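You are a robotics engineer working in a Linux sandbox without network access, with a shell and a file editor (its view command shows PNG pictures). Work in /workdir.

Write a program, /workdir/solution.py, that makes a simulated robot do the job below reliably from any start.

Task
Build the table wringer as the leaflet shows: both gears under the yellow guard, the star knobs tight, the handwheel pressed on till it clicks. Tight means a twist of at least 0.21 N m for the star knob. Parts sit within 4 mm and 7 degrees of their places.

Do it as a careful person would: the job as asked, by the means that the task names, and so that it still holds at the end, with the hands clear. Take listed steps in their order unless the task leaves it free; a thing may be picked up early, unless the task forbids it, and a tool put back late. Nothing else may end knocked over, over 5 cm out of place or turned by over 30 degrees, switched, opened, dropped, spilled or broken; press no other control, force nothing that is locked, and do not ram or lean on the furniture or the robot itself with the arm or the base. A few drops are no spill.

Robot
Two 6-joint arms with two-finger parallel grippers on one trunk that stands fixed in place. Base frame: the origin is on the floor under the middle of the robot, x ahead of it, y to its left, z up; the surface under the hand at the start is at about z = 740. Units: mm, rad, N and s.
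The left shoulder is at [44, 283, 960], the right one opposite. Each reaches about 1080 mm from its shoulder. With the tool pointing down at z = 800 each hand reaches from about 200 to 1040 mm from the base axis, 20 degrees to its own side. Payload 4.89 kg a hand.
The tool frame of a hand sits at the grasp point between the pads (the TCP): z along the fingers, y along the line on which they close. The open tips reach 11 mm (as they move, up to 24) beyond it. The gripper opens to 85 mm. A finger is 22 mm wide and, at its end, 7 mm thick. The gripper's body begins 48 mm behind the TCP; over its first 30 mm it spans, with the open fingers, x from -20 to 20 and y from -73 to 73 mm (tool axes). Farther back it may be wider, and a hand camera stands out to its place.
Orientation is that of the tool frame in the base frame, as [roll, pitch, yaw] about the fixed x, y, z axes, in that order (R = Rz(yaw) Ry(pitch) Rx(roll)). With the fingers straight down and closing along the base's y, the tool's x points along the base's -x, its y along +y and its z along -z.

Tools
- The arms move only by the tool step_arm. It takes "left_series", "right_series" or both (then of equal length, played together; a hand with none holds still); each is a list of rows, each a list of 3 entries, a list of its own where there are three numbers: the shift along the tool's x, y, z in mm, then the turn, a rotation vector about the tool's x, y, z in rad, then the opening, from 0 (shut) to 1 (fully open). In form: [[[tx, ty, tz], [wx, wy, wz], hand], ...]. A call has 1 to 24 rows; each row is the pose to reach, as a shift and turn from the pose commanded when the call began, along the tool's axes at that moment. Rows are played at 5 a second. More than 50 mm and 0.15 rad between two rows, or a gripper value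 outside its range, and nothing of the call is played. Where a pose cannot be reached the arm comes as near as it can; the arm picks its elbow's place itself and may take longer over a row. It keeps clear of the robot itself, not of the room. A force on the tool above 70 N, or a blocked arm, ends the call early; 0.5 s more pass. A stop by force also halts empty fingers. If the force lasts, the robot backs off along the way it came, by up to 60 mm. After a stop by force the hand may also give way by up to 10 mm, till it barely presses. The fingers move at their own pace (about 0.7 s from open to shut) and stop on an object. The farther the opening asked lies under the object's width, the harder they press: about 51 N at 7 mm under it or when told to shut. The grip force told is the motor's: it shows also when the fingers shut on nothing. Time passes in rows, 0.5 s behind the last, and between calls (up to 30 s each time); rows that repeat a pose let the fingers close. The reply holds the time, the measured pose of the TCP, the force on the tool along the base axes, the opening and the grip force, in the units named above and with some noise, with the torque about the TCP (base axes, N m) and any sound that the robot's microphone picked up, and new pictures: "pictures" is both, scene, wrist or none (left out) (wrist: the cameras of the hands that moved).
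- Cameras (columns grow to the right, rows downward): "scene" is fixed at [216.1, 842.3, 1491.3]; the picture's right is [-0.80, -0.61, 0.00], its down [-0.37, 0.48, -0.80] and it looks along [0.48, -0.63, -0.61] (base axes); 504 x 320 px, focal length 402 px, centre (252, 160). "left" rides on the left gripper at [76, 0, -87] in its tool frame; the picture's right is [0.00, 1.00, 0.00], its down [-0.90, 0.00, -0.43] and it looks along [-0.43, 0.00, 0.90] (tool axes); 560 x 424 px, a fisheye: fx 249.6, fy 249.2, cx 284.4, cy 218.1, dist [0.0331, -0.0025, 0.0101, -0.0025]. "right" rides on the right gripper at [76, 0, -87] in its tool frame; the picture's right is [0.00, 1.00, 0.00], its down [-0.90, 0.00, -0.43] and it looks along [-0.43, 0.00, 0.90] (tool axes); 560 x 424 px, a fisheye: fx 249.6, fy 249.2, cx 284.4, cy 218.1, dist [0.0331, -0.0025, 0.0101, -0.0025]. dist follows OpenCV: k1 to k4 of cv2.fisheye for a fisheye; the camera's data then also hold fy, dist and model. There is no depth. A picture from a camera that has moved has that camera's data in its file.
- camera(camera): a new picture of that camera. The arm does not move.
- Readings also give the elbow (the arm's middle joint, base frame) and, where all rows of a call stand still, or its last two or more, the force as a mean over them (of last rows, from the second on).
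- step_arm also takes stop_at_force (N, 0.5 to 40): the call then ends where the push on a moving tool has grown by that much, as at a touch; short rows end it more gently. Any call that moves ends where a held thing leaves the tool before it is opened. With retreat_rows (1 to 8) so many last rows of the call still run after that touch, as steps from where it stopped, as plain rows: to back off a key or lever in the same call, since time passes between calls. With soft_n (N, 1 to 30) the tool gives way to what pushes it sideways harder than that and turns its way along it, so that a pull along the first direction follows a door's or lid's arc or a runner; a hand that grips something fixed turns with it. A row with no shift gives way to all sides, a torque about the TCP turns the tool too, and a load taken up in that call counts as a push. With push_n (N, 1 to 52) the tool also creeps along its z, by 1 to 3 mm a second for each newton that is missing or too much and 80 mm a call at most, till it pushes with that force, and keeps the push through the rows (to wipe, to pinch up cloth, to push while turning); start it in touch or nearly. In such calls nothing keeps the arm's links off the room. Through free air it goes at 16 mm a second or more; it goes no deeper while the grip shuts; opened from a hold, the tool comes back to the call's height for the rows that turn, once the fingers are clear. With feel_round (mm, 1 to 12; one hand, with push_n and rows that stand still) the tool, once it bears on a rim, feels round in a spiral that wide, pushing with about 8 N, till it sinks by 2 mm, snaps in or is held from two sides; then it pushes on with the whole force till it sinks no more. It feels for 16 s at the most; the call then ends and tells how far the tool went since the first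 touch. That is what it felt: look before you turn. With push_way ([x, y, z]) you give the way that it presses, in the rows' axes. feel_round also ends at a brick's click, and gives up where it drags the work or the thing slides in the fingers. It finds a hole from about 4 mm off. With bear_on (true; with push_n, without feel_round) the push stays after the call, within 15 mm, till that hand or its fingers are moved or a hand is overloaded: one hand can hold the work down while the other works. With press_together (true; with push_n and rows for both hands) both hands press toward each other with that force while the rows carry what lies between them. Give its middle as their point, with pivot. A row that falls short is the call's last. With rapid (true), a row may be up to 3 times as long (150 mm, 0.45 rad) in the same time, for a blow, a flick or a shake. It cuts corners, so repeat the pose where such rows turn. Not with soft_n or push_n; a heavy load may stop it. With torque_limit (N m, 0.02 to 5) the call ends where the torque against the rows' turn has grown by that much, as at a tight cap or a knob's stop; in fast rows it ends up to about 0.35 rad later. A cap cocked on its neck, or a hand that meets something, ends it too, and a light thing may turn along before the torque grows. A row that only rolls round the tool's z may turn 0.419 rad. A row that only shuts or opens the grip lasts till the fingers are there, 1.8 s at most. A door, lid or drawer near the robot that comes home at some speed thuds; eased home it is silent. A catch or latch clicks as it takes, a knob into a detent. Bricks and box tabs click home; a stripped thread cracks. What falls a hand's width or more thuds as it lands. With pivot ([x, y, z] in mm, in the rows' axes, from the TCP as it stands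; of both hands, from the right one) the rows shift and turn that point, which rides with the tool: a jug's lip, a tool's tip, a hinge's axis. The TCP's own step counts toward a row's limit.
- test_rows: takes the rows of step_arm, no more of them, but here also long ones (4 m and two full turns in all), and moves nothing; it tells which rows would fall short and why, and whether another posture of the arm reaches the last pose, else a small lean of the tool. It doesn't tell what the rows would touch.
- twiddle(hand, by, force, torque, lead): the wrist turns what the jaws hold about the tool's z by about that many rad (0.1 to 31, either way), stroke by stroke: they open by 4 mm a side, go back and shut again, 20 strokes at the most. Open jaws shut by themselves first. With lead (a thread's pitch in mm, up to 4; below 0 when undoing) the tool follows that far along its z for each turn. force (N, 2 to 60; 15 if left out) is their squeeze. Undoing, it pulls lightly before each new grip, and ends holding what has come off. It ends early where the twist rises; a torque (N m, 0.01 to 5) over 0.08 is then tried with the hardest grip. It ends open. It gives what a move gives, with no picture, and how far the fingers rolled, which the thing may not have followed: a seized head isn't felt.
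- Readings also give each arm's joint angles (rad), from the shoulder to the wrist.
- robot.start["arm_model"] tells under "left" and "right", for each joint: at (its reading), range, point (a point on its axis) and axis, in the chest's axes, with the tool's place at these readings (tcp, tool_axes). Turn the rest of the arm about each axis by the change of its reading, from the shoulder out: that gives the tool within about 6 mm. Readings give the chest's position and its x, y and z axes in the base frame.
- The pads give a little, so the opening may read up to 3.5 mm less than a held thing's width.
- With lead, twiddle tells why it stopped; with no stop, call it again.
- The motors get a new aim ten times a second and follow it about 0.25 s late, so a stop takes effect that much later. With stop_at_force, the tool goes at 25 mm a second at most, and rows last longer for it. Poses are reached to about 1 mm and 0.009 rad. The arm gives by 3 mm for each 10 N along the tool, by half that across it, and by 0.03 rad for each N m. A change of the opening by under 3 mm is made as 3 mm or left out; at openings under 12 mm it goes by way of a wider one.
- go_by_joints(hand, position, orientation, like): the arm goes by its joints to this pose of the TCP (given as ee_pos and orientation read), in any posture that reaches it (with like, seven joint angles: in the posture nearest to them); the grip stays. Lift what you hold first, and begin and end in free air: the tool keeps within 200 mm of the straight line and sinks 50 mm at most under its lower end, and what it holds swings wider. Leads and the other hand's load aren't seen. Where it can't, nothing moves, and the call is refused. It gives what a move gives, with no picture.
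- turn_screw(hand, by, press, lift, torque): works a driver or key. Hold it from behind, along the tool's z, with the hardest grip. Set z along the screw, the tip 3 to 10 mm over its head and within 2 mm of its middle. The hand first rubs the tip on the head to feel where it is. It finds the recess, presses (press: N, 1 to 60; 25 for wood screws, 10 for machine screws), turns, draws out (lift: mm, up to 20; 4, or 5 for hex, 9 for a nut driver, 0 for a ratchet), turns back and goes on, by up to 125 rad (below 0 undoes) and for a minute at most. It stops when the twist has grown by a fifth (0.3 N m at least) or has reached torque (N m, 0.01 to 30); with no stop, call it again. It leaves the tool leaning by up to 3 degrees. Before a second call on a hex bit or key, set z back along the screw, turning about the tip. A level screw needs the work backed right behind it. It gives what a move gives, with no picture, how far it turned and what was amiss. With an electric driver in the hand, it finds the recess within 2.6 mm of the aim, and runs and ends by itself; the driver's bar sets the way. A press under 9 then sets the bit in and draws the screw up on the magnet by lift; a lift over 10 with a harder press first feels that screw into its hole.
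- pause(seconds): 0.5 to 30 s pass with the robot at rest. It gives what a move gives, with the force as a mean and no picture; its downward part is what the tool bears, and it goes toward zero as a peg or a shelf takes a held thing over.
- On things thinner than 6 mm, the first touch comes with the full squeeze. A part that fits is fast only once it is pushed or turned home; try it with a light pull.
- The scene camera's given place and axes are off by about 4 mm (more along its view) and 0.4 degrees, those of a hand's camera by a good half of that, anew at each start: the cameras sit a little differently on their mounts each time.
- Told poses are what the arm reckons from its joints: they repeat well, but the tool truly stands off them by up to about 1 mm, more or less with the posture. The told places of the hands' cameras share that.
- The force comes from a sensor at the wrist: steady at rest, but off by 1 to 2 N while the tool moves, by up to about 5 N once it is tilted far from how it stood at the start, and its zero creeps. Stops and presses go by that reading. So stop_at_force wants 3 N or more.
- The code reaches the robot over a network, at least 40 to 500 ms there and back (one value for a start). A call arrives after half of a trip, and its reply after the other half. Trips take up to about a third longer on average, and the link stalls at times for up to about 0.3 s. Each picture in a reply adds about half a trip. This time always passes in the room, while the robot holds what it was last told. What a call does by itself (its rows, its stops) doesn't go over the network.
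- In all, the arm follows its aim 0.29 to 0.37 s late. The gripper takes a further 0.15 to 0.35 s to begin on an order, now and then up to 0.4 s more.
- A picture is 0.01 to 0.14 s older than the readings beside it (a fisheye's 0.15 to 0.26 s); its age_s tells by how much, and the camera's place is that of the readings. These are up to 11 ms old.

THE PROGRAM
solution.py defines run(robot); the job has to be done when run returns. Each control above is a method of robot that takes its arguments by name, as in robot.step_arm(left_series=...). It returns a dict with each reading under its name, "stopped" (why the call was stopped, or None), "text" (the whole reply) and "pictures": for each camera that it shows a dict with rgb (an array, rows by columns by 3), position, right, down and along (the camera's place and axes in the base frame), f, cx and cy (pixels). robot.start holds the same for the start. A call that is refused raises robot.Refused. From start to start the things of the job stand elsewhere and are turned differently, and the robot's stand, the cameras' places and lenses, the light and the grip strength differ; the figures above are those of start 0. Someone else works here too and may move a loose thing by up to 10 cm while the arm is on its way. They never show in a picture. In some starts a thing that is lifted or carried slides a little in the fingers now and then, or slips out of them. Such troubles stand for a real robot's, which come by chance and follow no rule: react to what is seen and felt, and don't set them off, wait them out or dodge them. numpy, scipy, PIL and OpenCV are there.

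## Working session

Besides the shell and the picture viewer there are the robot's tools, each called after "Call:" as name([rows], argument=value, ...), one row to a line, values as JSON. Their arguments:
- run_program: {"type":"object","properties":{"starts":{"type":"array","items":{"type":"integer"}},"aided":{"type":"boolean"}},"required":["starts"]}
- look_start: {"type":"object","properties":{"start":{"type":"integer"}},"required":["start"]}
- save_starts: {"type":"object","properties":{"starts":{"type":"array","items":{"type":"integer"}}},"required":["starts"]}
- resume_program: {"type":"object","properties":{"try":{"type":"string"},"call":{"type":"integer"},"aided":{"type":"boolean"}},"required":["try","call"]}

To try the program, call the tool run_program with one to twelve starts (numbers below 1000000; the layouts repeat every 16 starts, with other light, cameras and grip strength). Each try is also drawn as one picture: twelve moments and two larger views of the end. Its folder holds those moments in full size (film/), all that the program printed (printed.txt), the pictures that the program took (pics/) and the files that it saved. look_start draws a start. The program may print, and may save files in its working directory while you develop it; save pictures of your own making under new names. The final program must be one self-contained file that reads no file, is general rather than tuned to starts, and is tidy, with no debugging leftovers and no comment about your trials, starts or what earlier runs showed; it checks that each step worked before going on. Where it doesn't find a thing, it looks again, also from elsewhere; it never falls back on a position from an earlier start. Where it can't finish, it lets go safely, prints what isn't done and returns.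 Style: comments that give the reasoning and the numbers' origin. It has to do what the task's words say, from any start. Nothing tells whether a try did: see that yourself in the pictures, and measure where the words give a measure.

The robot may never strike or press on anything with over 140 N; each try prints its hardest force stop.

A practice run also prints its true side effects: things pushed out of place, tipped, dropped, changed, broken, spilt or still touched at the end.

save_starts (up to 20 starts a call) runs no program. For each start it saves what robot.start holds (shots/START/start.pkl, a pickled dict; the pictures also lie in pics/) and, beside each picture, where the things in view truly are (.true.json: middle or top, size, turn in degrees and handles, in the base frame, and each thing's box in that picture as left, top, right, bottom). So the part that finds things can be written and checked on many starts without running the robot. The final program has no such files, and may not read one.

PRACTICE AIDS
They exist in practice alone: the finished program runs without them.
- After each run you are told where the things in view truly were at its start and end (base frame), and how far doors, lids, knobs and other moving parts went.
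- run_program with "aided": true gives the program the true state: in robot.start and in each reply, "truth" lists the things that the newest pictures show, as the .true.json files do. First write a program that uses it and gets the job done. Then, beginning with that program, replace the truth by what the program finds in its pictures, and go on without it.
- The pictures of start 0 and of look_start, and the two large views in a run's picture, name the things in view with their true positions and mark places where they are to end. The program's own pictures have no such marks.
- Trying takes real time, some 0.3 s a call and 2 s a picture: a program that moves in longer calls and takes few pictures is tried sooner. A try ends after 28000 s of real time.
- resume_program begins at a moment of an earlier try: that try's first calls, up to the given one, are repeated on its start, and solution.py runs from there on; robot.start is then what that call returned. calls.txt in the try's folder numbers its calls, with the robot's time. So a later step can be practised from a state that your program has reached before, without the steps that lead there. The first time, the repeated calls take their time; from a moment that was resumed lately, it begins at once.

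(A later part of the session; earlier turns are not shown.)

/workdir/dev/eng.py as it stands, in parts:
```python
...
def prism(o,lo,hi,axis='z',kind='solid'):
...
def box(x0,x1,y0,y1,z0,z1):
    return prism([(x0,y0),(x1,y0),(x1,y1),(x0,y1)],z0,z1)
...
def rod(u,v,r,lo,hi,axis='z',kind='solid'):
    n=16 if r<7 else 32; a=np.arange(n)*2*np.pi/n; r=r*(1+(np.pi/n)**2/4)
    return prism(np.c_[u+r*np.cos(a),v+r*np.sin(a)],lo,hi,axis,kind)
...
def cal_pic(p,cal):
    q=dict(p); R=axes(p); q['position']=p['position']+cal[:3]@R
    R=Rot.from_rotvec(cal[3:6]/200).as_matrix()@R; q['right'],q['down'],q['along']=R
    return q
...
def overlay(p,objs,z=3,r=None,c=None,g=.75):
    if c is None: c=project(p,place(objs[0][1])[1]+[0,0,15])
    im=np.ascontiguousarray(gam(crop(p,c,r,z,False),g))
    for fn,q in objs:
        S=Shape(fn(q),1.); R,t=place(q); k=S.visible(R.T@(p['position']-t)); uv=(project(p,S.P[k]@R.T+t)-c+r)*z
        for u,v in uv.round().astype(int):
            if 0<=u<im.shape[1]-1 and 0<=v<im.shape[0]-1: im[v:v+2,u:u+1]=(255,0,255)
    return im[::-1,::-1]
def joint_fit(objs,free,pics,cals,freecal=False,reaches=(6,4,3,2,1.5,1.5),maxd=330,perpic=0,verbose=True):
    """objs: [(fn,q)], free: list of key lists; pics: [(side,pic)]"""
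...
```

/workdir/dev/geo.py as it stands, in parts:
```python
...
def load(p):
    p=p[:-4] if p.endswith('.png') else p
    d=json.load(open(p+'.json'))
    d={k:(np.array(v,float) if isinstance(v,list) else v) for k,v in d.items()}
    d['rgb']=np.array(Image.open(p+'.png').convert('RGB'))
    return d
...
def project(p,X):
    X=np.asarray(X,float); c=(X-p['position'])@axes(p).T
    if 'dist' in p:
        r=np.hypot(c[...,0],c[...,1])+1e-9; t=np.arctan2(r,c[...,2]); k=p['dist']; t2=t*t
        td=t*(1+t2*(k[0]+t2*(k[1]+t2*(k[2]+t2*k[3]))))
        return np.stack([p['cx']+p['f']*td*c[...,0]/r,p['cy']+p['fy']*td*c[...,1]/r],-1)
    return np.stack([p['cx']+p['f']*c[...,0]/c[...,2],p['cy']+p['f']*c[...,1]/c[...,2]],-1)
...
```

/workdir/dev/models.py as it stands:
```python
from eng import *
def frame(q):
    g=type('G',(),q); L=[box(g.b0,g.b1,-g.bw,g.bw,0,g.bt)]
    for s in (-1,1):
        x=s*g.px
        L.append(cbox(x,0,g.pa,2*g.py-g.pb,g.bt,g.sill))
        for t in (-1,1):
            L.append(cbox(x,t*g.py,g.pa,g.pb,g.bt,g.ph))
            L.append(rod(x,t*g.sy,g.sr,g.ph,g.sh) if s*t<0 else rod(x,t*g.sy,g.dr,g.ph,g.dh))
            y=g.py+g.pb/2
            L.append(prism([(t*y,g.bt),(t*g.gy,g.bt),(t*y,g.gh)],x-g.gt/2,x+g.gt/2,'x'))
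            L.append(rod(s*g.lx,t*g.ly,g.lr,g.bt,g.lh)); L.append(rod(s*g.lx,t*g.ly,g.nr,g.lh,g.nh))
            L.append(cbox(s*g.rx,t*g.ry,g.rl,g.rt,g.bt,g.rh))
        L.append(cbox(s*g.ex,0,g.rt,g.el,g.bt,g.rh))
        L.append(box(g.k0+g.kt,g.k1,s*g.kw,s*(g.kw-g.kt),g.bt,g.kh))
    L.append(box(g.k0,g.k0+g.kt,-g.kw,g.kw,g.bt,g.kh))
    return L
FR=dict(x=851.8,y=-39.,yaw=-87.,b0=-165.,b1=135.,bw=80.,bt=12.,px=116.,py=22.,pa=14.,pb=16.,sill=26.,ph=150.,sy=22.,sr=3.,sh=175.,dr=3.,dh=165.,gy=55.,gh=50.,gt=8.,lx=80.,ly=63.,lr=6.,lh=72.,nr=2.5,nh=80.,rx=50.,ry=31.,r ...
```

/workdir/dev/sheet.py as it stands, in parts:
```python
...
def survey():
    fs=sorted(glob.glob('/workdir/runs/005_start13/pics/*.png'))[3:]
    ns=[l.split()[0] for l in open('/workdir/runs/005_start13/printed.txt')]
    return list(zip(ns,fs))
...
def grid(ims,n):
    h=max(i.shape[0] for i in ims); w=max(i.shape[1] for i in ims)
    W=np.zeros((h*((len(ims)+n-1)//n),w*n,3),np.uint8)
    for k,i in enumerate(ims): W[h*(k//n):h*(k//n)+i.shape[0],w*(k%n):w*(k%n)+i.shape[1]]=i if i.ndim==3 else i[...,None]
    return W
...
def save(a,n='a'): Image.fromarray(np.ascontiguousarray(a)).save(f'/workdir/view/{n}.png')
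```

View /workdir/view/a.png

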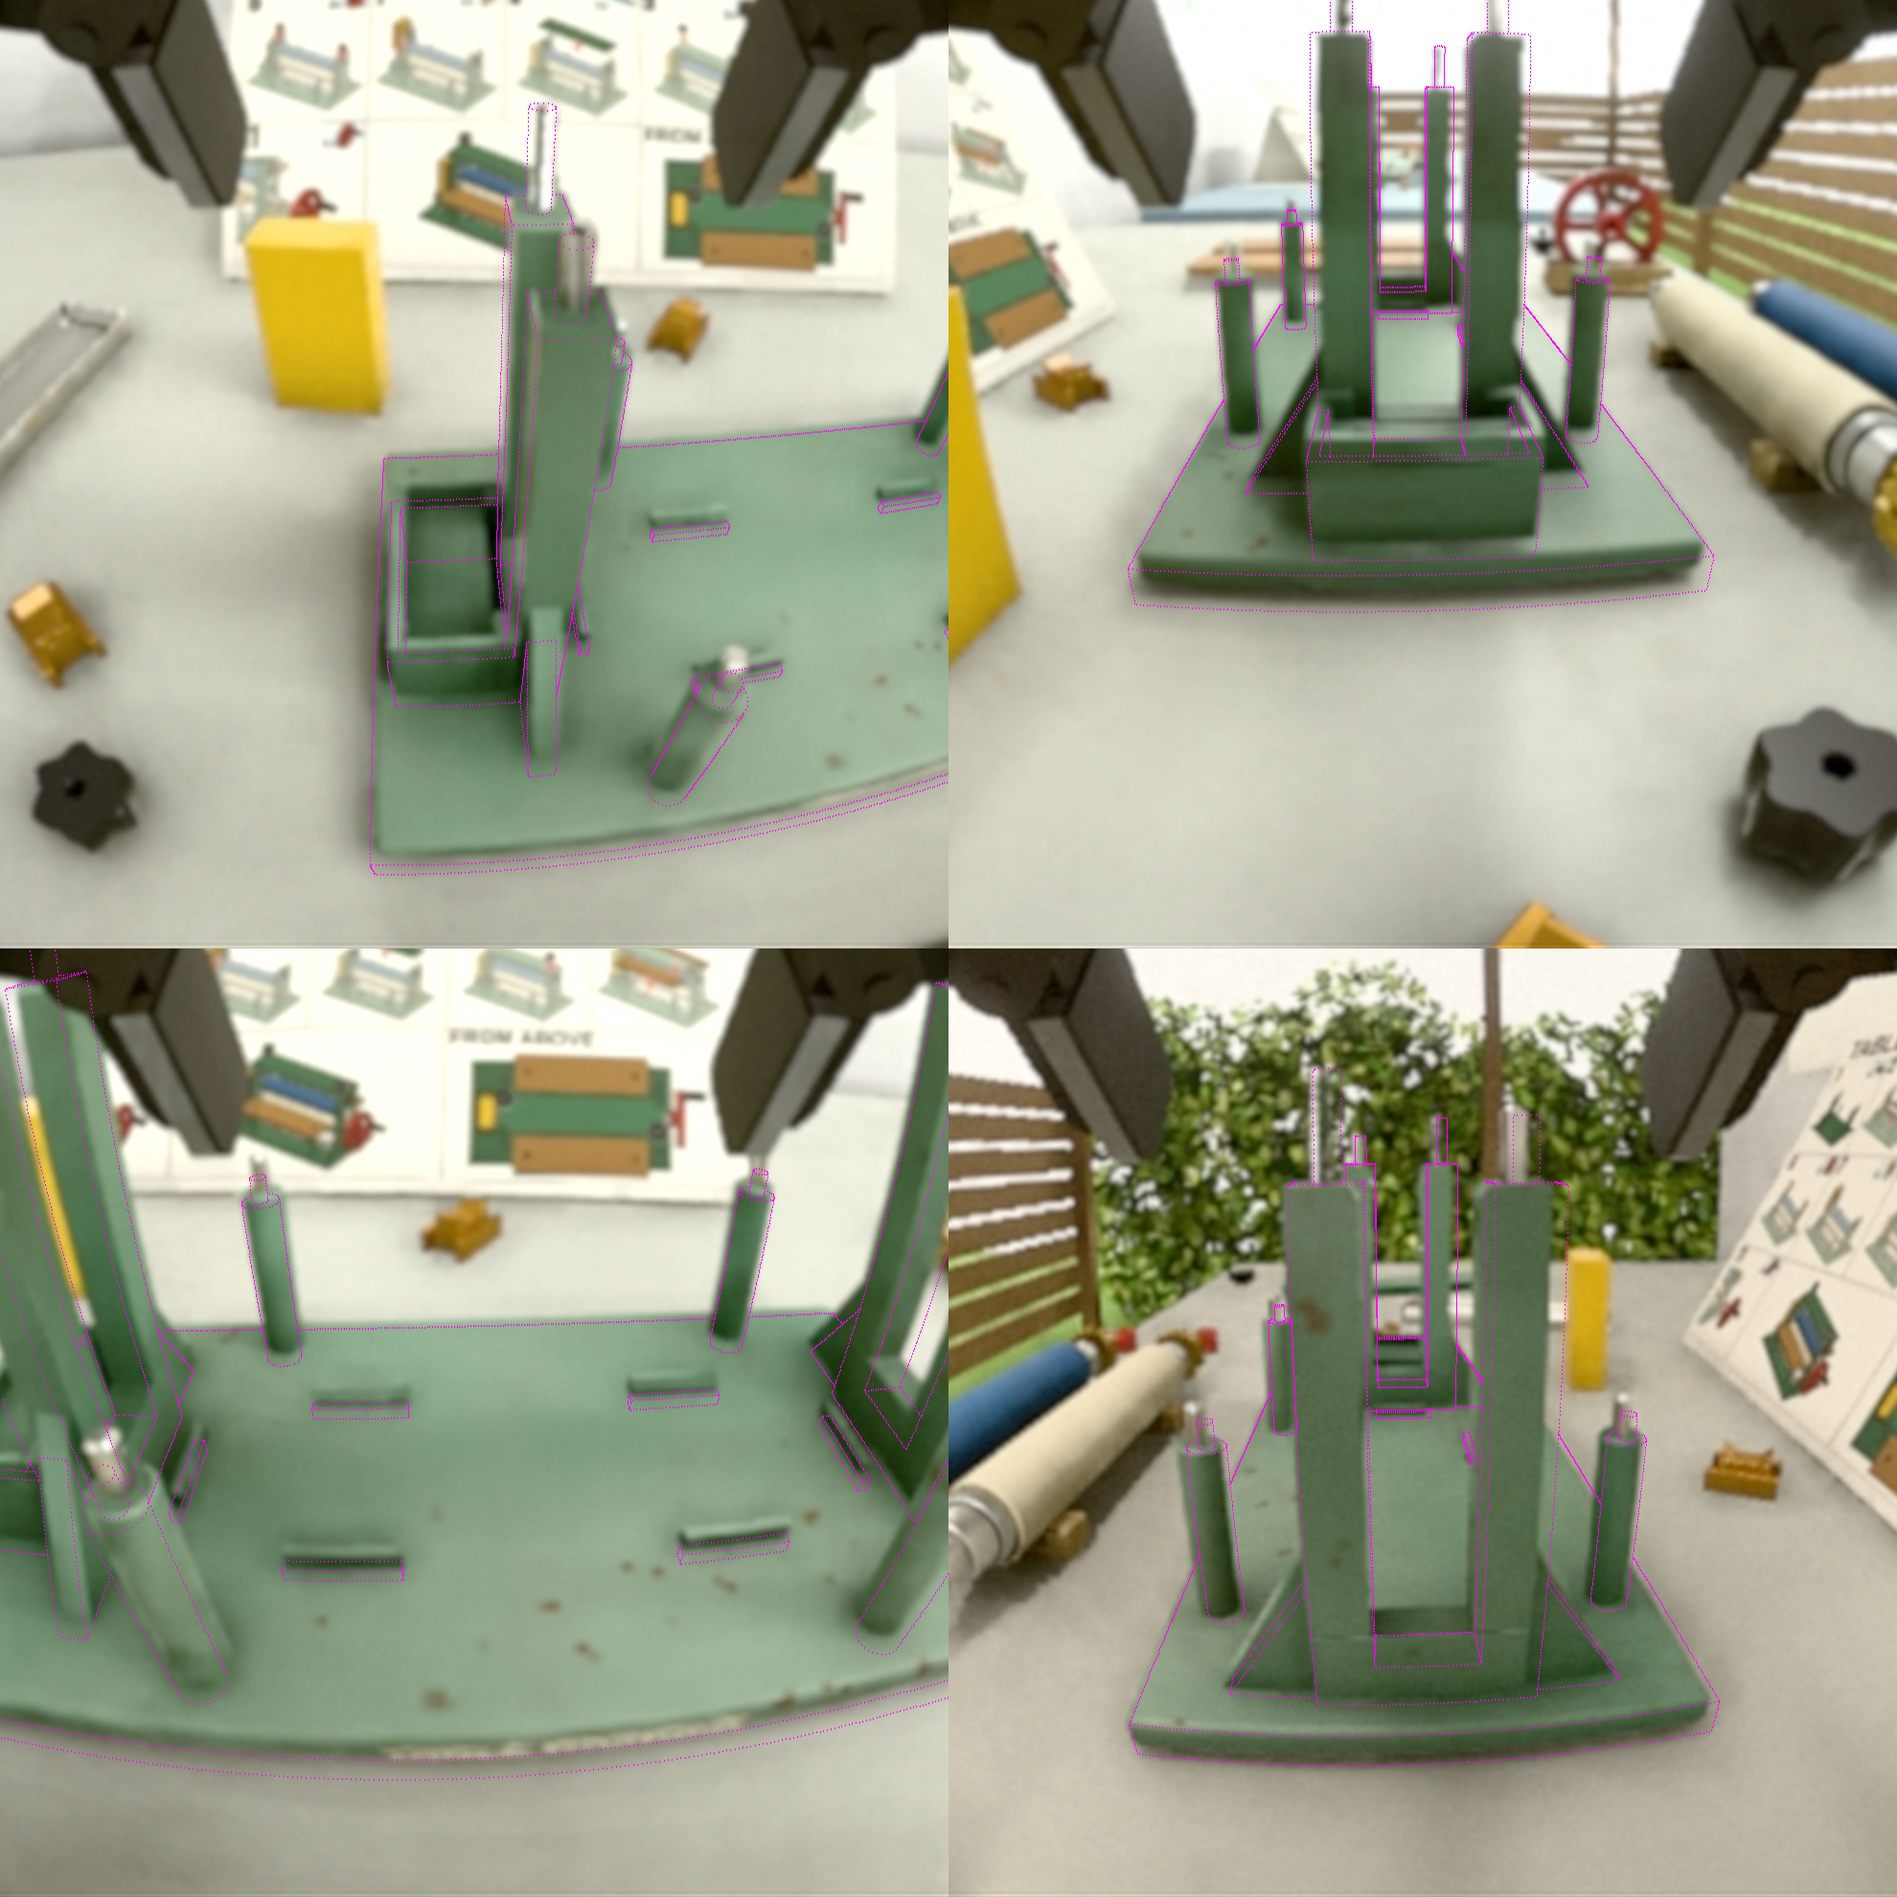

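```bash
cd /workdir/dev; cat > t4.py <<'E'
from models import *
S=survey(); pics=[('left' if 'left' in f else 'right',load(f)) for n,f in S if n.startswith('frame')]
FR.update(sill=36,gh=56,kh=46,py=21,sy=21,lh=74,nh=83,bt=13,rh=17)
cals={'left':np.zeros(6),'right':np.zeros(6)}
objs=[(frame,FR)]
joint_fit(objs,[['x','y','yaw']],pics,cals,True,(8,6,4))
free=[k for k in FR if k not in('sh',)]
joint_fit(objs,[free],pics,cals,True,(6,5,4,3,2,2,1.5,1.5))
pickle.dump((FR,cals),open('fr.pkl','wb'))
fr=[cal_pic(p,cals[s]) for s,p in pics]
ims=[overlay(fr[i],[(frame,FR)],3,160,np.array([284,160.])) for i in (2,6,8,14)]
save(grid(ims,2))
E
time python3 t4.py
```

```text
med 0.682 n 21862
frame x=852.53 y=-39.33 yaw=-86.79
{'left': [1.12, -1.43, -3.3, -0.28, 0.73, 0.07], 'right': [-3.69, -1.57, -1.13, 1.38, -0.09, -0.9]}
med 0.332 n 19431
frame x=852.19 y=-39.08 yaw=-86.90 b0=-164.33 b1=134.63 bw=79.07 bt=12.82 px=115.01 py=20.99 pa=13.43 pb=15.45 sill=35.13 ph=149.38 sy=21.44 sr=3.01 dr=2.85 dh=165.48 gy=54.73 gh=59.11(±0.2) gt=7.70 lx=79.96 ly=62.81 lr=6.45 lh=72.10 nr=2.44 nh=83.32 rx=50.47(±0.2) ry=31.45 rl=31.21(±0.3) rt=-0.00 rh=15.81 ex=98.71 el=31.68(±1.4) k0=-157.48 k1=-122.30(±0.2) kw=31.31 kt=3.42 kh=45.38
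{'left': [0.57, -1.47, -2.34, -0.73, 0.47, -0.31], 'right': [-2.79, -1.21, 0.46, 0.58, -0.01, -0.78]}
real	0m9.996s
user	0m11.713s
sys	0m0.184s
```

View /workdir/view/a.png

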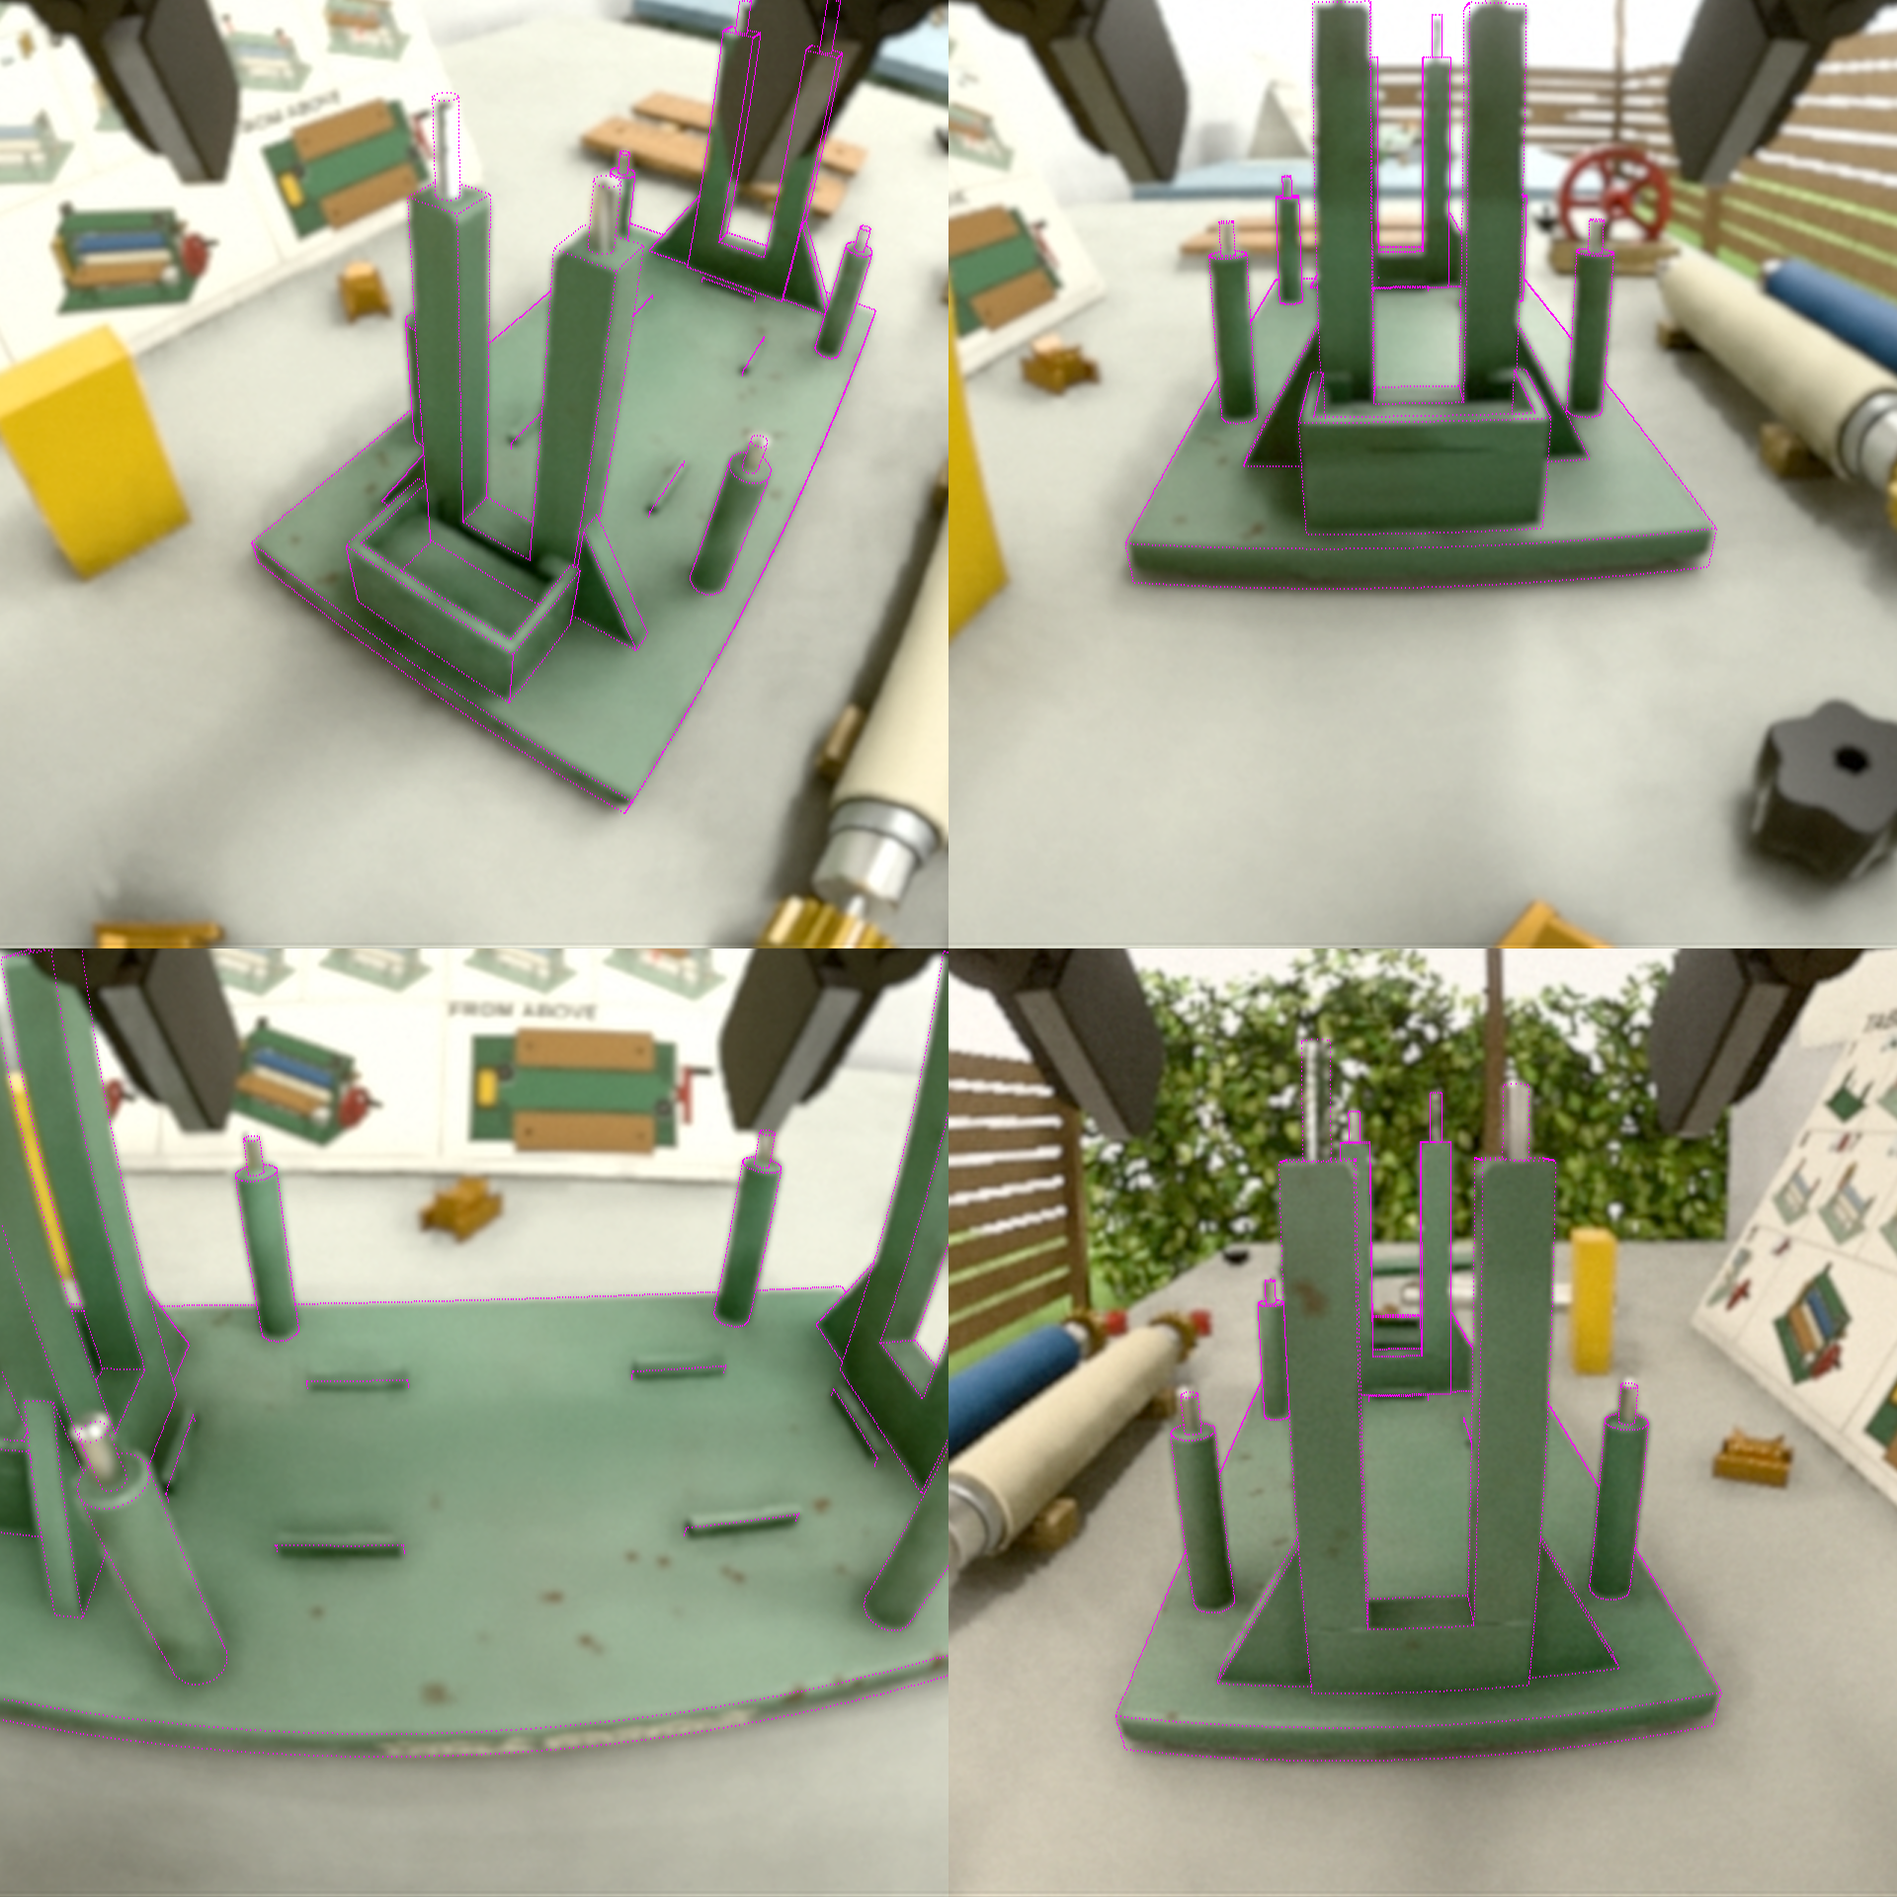

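```bash
cd /workdir/dev; cat >> models.py <<'E'
def bronze(q):
    g=type('G',(),q); L=[box(-g.fi,g.fi,-g.cy,g.cy,0,g.fh),box(-g.vx,g.vx,-g.cy,g.cy,g.fh,g.ch)]
    for s in(-1,1):
        L+=[box(s*g.fi,s*g.fo,-g.fl,g.fl,0,g.fh),prism([(s*g.cy,g.ch),(s*g.vy,g.ch),(s*g.cy,g.vh)],-g.vx,g.vx,'x')]
    return L
BR=dict(x=829.,y=245.,yaw=141.,fi=8.,fo=12.,fl=18.,fh=11.,cy=12.,ch=14.,vx=7.,vy=6.,vh=20.)
def black(q):
    g=type('G',(),q); L=[box(-g.fi,g.fi,-g.cy,g.cy,g.ch,g.fh),rod(0,0,g.r,g.fh,g.h)]
    for s in(-1,1):
        L+=[box(s*g.fi,s*g.fo,-g.fl,g.fl,g.f0,g.fh),prism([(s*g.cy,g.ch),(s*g.vy,g.ch),(s*g.cy,0)],-g.vx,g.vx,'x')]
    return L
BK=dict(x=723.,y=-444.,yaw=1.,fi=8.,fo=12.,fl=18.,fh=19.,f0=8.,cy=12.,ch=6.,vx=7.,vy=6.,r=4.,h=29.)
def spring(q):
    g=type('G',(),q); return [rod(0,0,g.r,0,g.h),rod(0,0,g.ri,0,g.h,kind='top')]
SP=dict(x=687.,y=231.,yaw=0.,r=8.5,ri=5.,h=20.)
def knob(q):
    g=type('G',(),q); a=np.arange(48)*np.pi/24; r=g.r+g.a*np.cos(6*a)
    return [prism(np.c_[r*np.cos(a),r*np.sin(a)],0,g.h,kind='edges'),rod(0,0,g.r-g.a-.3,0,g.h-.1) | dict(E=np.zeros((0,4),int)),rod(0,0,g.ri,0,g.h,kind='top')]
KN=dict(x=641.,y=531.,yaw=71.,r=14.5,a=1.5,h=19.,ri=3.)
def roller(q):
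    g=type('G',(),q); L=[rod(0,0,g.r,-g.l,g.l,'x'),rod(0,0,g.cr,-g.cl,g.cl,'x'),rod(0,0,g.jr,-g.jl,g.jl,'x'),rod(0,0,g.nr,g.g1,-g.jl,'x'),rod(0,0,g.gr,g.g0,g.g1,'x')]
    if 'sr' in q: L+=[rod(0,0,g.sr,g.jl,g.sl,'x'),rod(0,0,g.er,g.sl,g.el,'x')]
    return L
BL=dict(x=632.,y=-4.,z=766.,yaw=-91.,r=18.,l=100.,cr=15.,cl=107.,jr=12.,jl=122.,nr=4.,g1=-133.,g0=-145.,gr=18.)
CR=dict(BL,x=695.,y=-5.,sr=8.,sl=133.,er=4.5,el=150.)
def guard(q):
    g=type('G',(),q); return [box(-g.a,-g.a+g.t,-g.b,g.b,0,g.h-g.t),box(-g.a+g.t,g.a,-g.b,-g.b+g.t,0,g.h-g.t),box(-g.a+g.t,g.a,g.b-g.t,g.b,0,g.h-g.t),box(-g.a,g.a,-g.b,g.b,g.h-g.t,g.h)]
GU=dict(x=972.,y=160.,yaw=-6.,a=12.,b=26.,h=89.,t=2.)
def pan(q):
    g=type('G',(),q); L=[box(-g.a,g.a,-g.b,g.b,0,g.t)]
    for s in(-1,1): L+=[box(-g.a,g.a,s*g.b,s*(g.b-g.t),g.t,g.h),box(s*g.a,s*(g.a-g.t),-g.b+g.t,g.b-g.t,g.t,g.h)]
    return L
PA=dict(x=938.,y=333.,yaw=-14.,a=95.,b=28.,h=16.,t=1.5)
def bar(q):
    g=type('G',(),q); return [box(-g.a,g.a,-g.b,g.b,0,g.h)]+[rod(s*g.hx,t*g.hy,g.r,0,g.h,kind='top') for s in(-1,1) for t in(-1,1)]
BA=dict(x=828.,y=489.,yaw=-161.,a=126.,b=29.,h=12.,hx=115.,hy=21.,r=3.5)
def board(q):
    g=type('G',(),q); return [box(-g.a,g.a,-g.b,g.b,0,g.h)]+[rod(s*g.hx,g.hy,g.r,0,g.h,kind='top') for s in(-1,1)]
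BO=dict(x=937.,y=-295.,z=752.,yaw=3.,a=100.,b=29.,h=8.,hx=80.,hy=0.,r=3.2)
BO2=dict(BO,x=941.,y=-385.)
def wheel(q):
    g=type('G',(),q); e=np.zeros((0,4),int)
    return [rod(0,0,g.r,-g.t,g.t,'x','edges'),rod(0,0,g.ri,-g.t,g.t,'x','top'),rod(0,0,g.ri,-g.t,g.t,'x','bottom'),rod(0,0,g.r-.3,-g.t+.1,g.t-.1,'x')|dict(E=e),rod(0,0,g.hr,g.h0,g.h1,'x'),rod(0,0,g.br,g.h0,g.h1,'x','bottom'),rod(g.gy,g.gz,g.gr,g.t,g.gl,'x')]
WH=dict(x=693.,y=-262.,z=793.,yaw=-90.,r=45.,ri=36.,t=6.,hr=12.,h0=-15.,h1=6.5,br=4.5,gy=38.,gz=0.,gr=7.,gl=38.)
E
cat > t5.py <<'E'
from models import *
FR,cals=pickle.load(open('fr.pkl','rb'))
S=survey(); P=lambda *ns:[('left' if 'left' in f else 'right',load(f)) for n,f in S if n in ns]
ims=[]
for fn,q,ns,fix,r in [(bronze,BR,['bronze'],[],55),(black,BK,['black'],['vy','ch'],55),(spring,SP,['spring'],['yaw'],55),(knob,KN,['knob'],[],55)]:
    pics=P(*ns)
    joint_fit([(fn,q)],[[k for k in ['x','y','yaw'] if k not in fix]],pics,cals,False,(6,4,3),verbose=False)
    joint_fit([(fn,q)],[[k for k in q if k not in fix]],pics,cals,False,(4,3,3,2,2,1.5))
    ims+=[overlay(cal_pic(p,cals[s]),[(fn,q)],3.6,r,g=.6) for s,p in pics]
save(grid(ims,5))
ims=[]
for fn,q,ns,fix,r in [(wheel,WH,['wheel'],[],110),(roller,CR,['gears','shaft'],[],110),(roller,BL,['gears','shaft'],[],110)]:
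    pics=P(*ns)
    joint_fit([(fn,q)],[[k for k in ['x','y','z','yaw'] if k not in fix]],pics,cals,False,(12,8,6,4,3),verbose=False)
    joint_fit([(fn,q)],[[k for k in q if k not in fix]],pics,cals,False,(6,4,3,3,2,2,1.5))
    if fn==wheel: ims+=[overlay(cal_pic(p,cals[s]),[(fn,q)],1.8,r) for s,p in pics]
for s,p in pics: ims.append(overlay(cal_pic(p,cals[s]),[(roller,CR),(roller,BL)],1.8,110,project(p,[680,130 if s=='left' else -130,766])))
save(grid(ims,5),'b')
for fn,q,ns,fix,r in [(guard,GU,['guard','frameL'],['t'],110),(pan,PA,['pan'],[],110),(bar,BA,['bar'],[],110),(board,BO,['board'],[],110),(board,BO2,['board'],[],110)]:
    pics=P(*ns)
    joint_fit([(fn,q)],[[k for k in ['x','y','yaw'] if k not in fix]],pics,cals,False,(8,6,4,3),verbose=False)
    joint_fit([(fn,q)],[[k for k in q if k not in fix]],pics,cals,False,(4,3,3,2,2,1.5))
E
time python3 t5.py
```

```text
med 0.329 n 665
bronze x=828.56 y=245.27 yaw=140.58(±0.2) fi=7.89 fo=11.81 fl=17.50 fh=11.63 cy=12.17 ch=15.93 vx=6.82 vy=6.14 vh=19.54
med 0.383 n 617
black x=722.83 y=-443.85 yaw=1.06 fi=7.90 fo=11.99 fl=17.56 fh=18.89 f0=7.97(±0.2) cy=12.37 vx=6.77(±0.2) r=3.86 h=27.30
med 0.392 n 232
spring x=686.48 y=230.97 r=8.54 ri=4.40 h=18.35
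med 0.525 n 248
knob x=640.74 y=531.05 yaw=71.89(±0.5) r=14.79 a=1.56 h=18.46 ri=2.94(±0.2)
med 0.306 n 1700
wheel x=699.18 y=-267.04 z=792.67 yaw=-90.92 r=44.38 ri=34.91 t=6.73 hr=12.47 h0=-14.85 h1=6.43(±1.4) br=5.79(±0.4) gy=35.99 gz=-2.19(±0.2) gr=7.52 gl=40.11
med 0.352 n 3027
roller x=695.28 y=-5.31 z=765.44 yaw=-90.51 r=17.94 l=99.42 cr=13.89 cl=106.99 jr=12.33 jl=122.66 nr=4.66 g1=-133.68 g0=-145.28 gr=17.42 sr=6.89 sl=132.67 er=3.58 el=148.49(±0.2)
med 0.375 n 2363
roller x=631.45 y=-4.41 z=765.59 yaw=-90.41 r=17.80 l=99.87 cr=14.46 cl=107.65 jr=12.38 jl=121.73 nr=3.47 g1=-133.30 g0=-145.16 gr=17.30
med 0.382 n 1897
guard x=972.23 y=159.82 yaw=-6.15 a=11.64 b=25.44 h=88.54
med 0.66 n 1755
pan x=938.54 y=332.42 yaw=-14.10 a=94.89 b=27.56 h=14.83 t=0.93
med 0.257 n 1068
bar x=827.05(±0.5) y=487.99(±0.2) yaw=-161.24 a=124.92(±0.5) b=28.40 h=11.93 hx=113.64(±0.5) hy=21.39 r=3.46
med 0.209 n 1918
board x=936.15 y=-294.74 z=751.65 yaw=2.92 a=99.58 b=28.76 h=7.36 hx=79.75 hy=0.02 r=3.57
med 0.202 n 1905
board x=940.44 y=-384.11 z=751.38 yaw=2.86 a=99.40 b=28.69 h=7.54 hx=79.52 hy=-0.11 r=3.55
real	0m8.964s
user	0m13.066s
sys	0m0.196s
```

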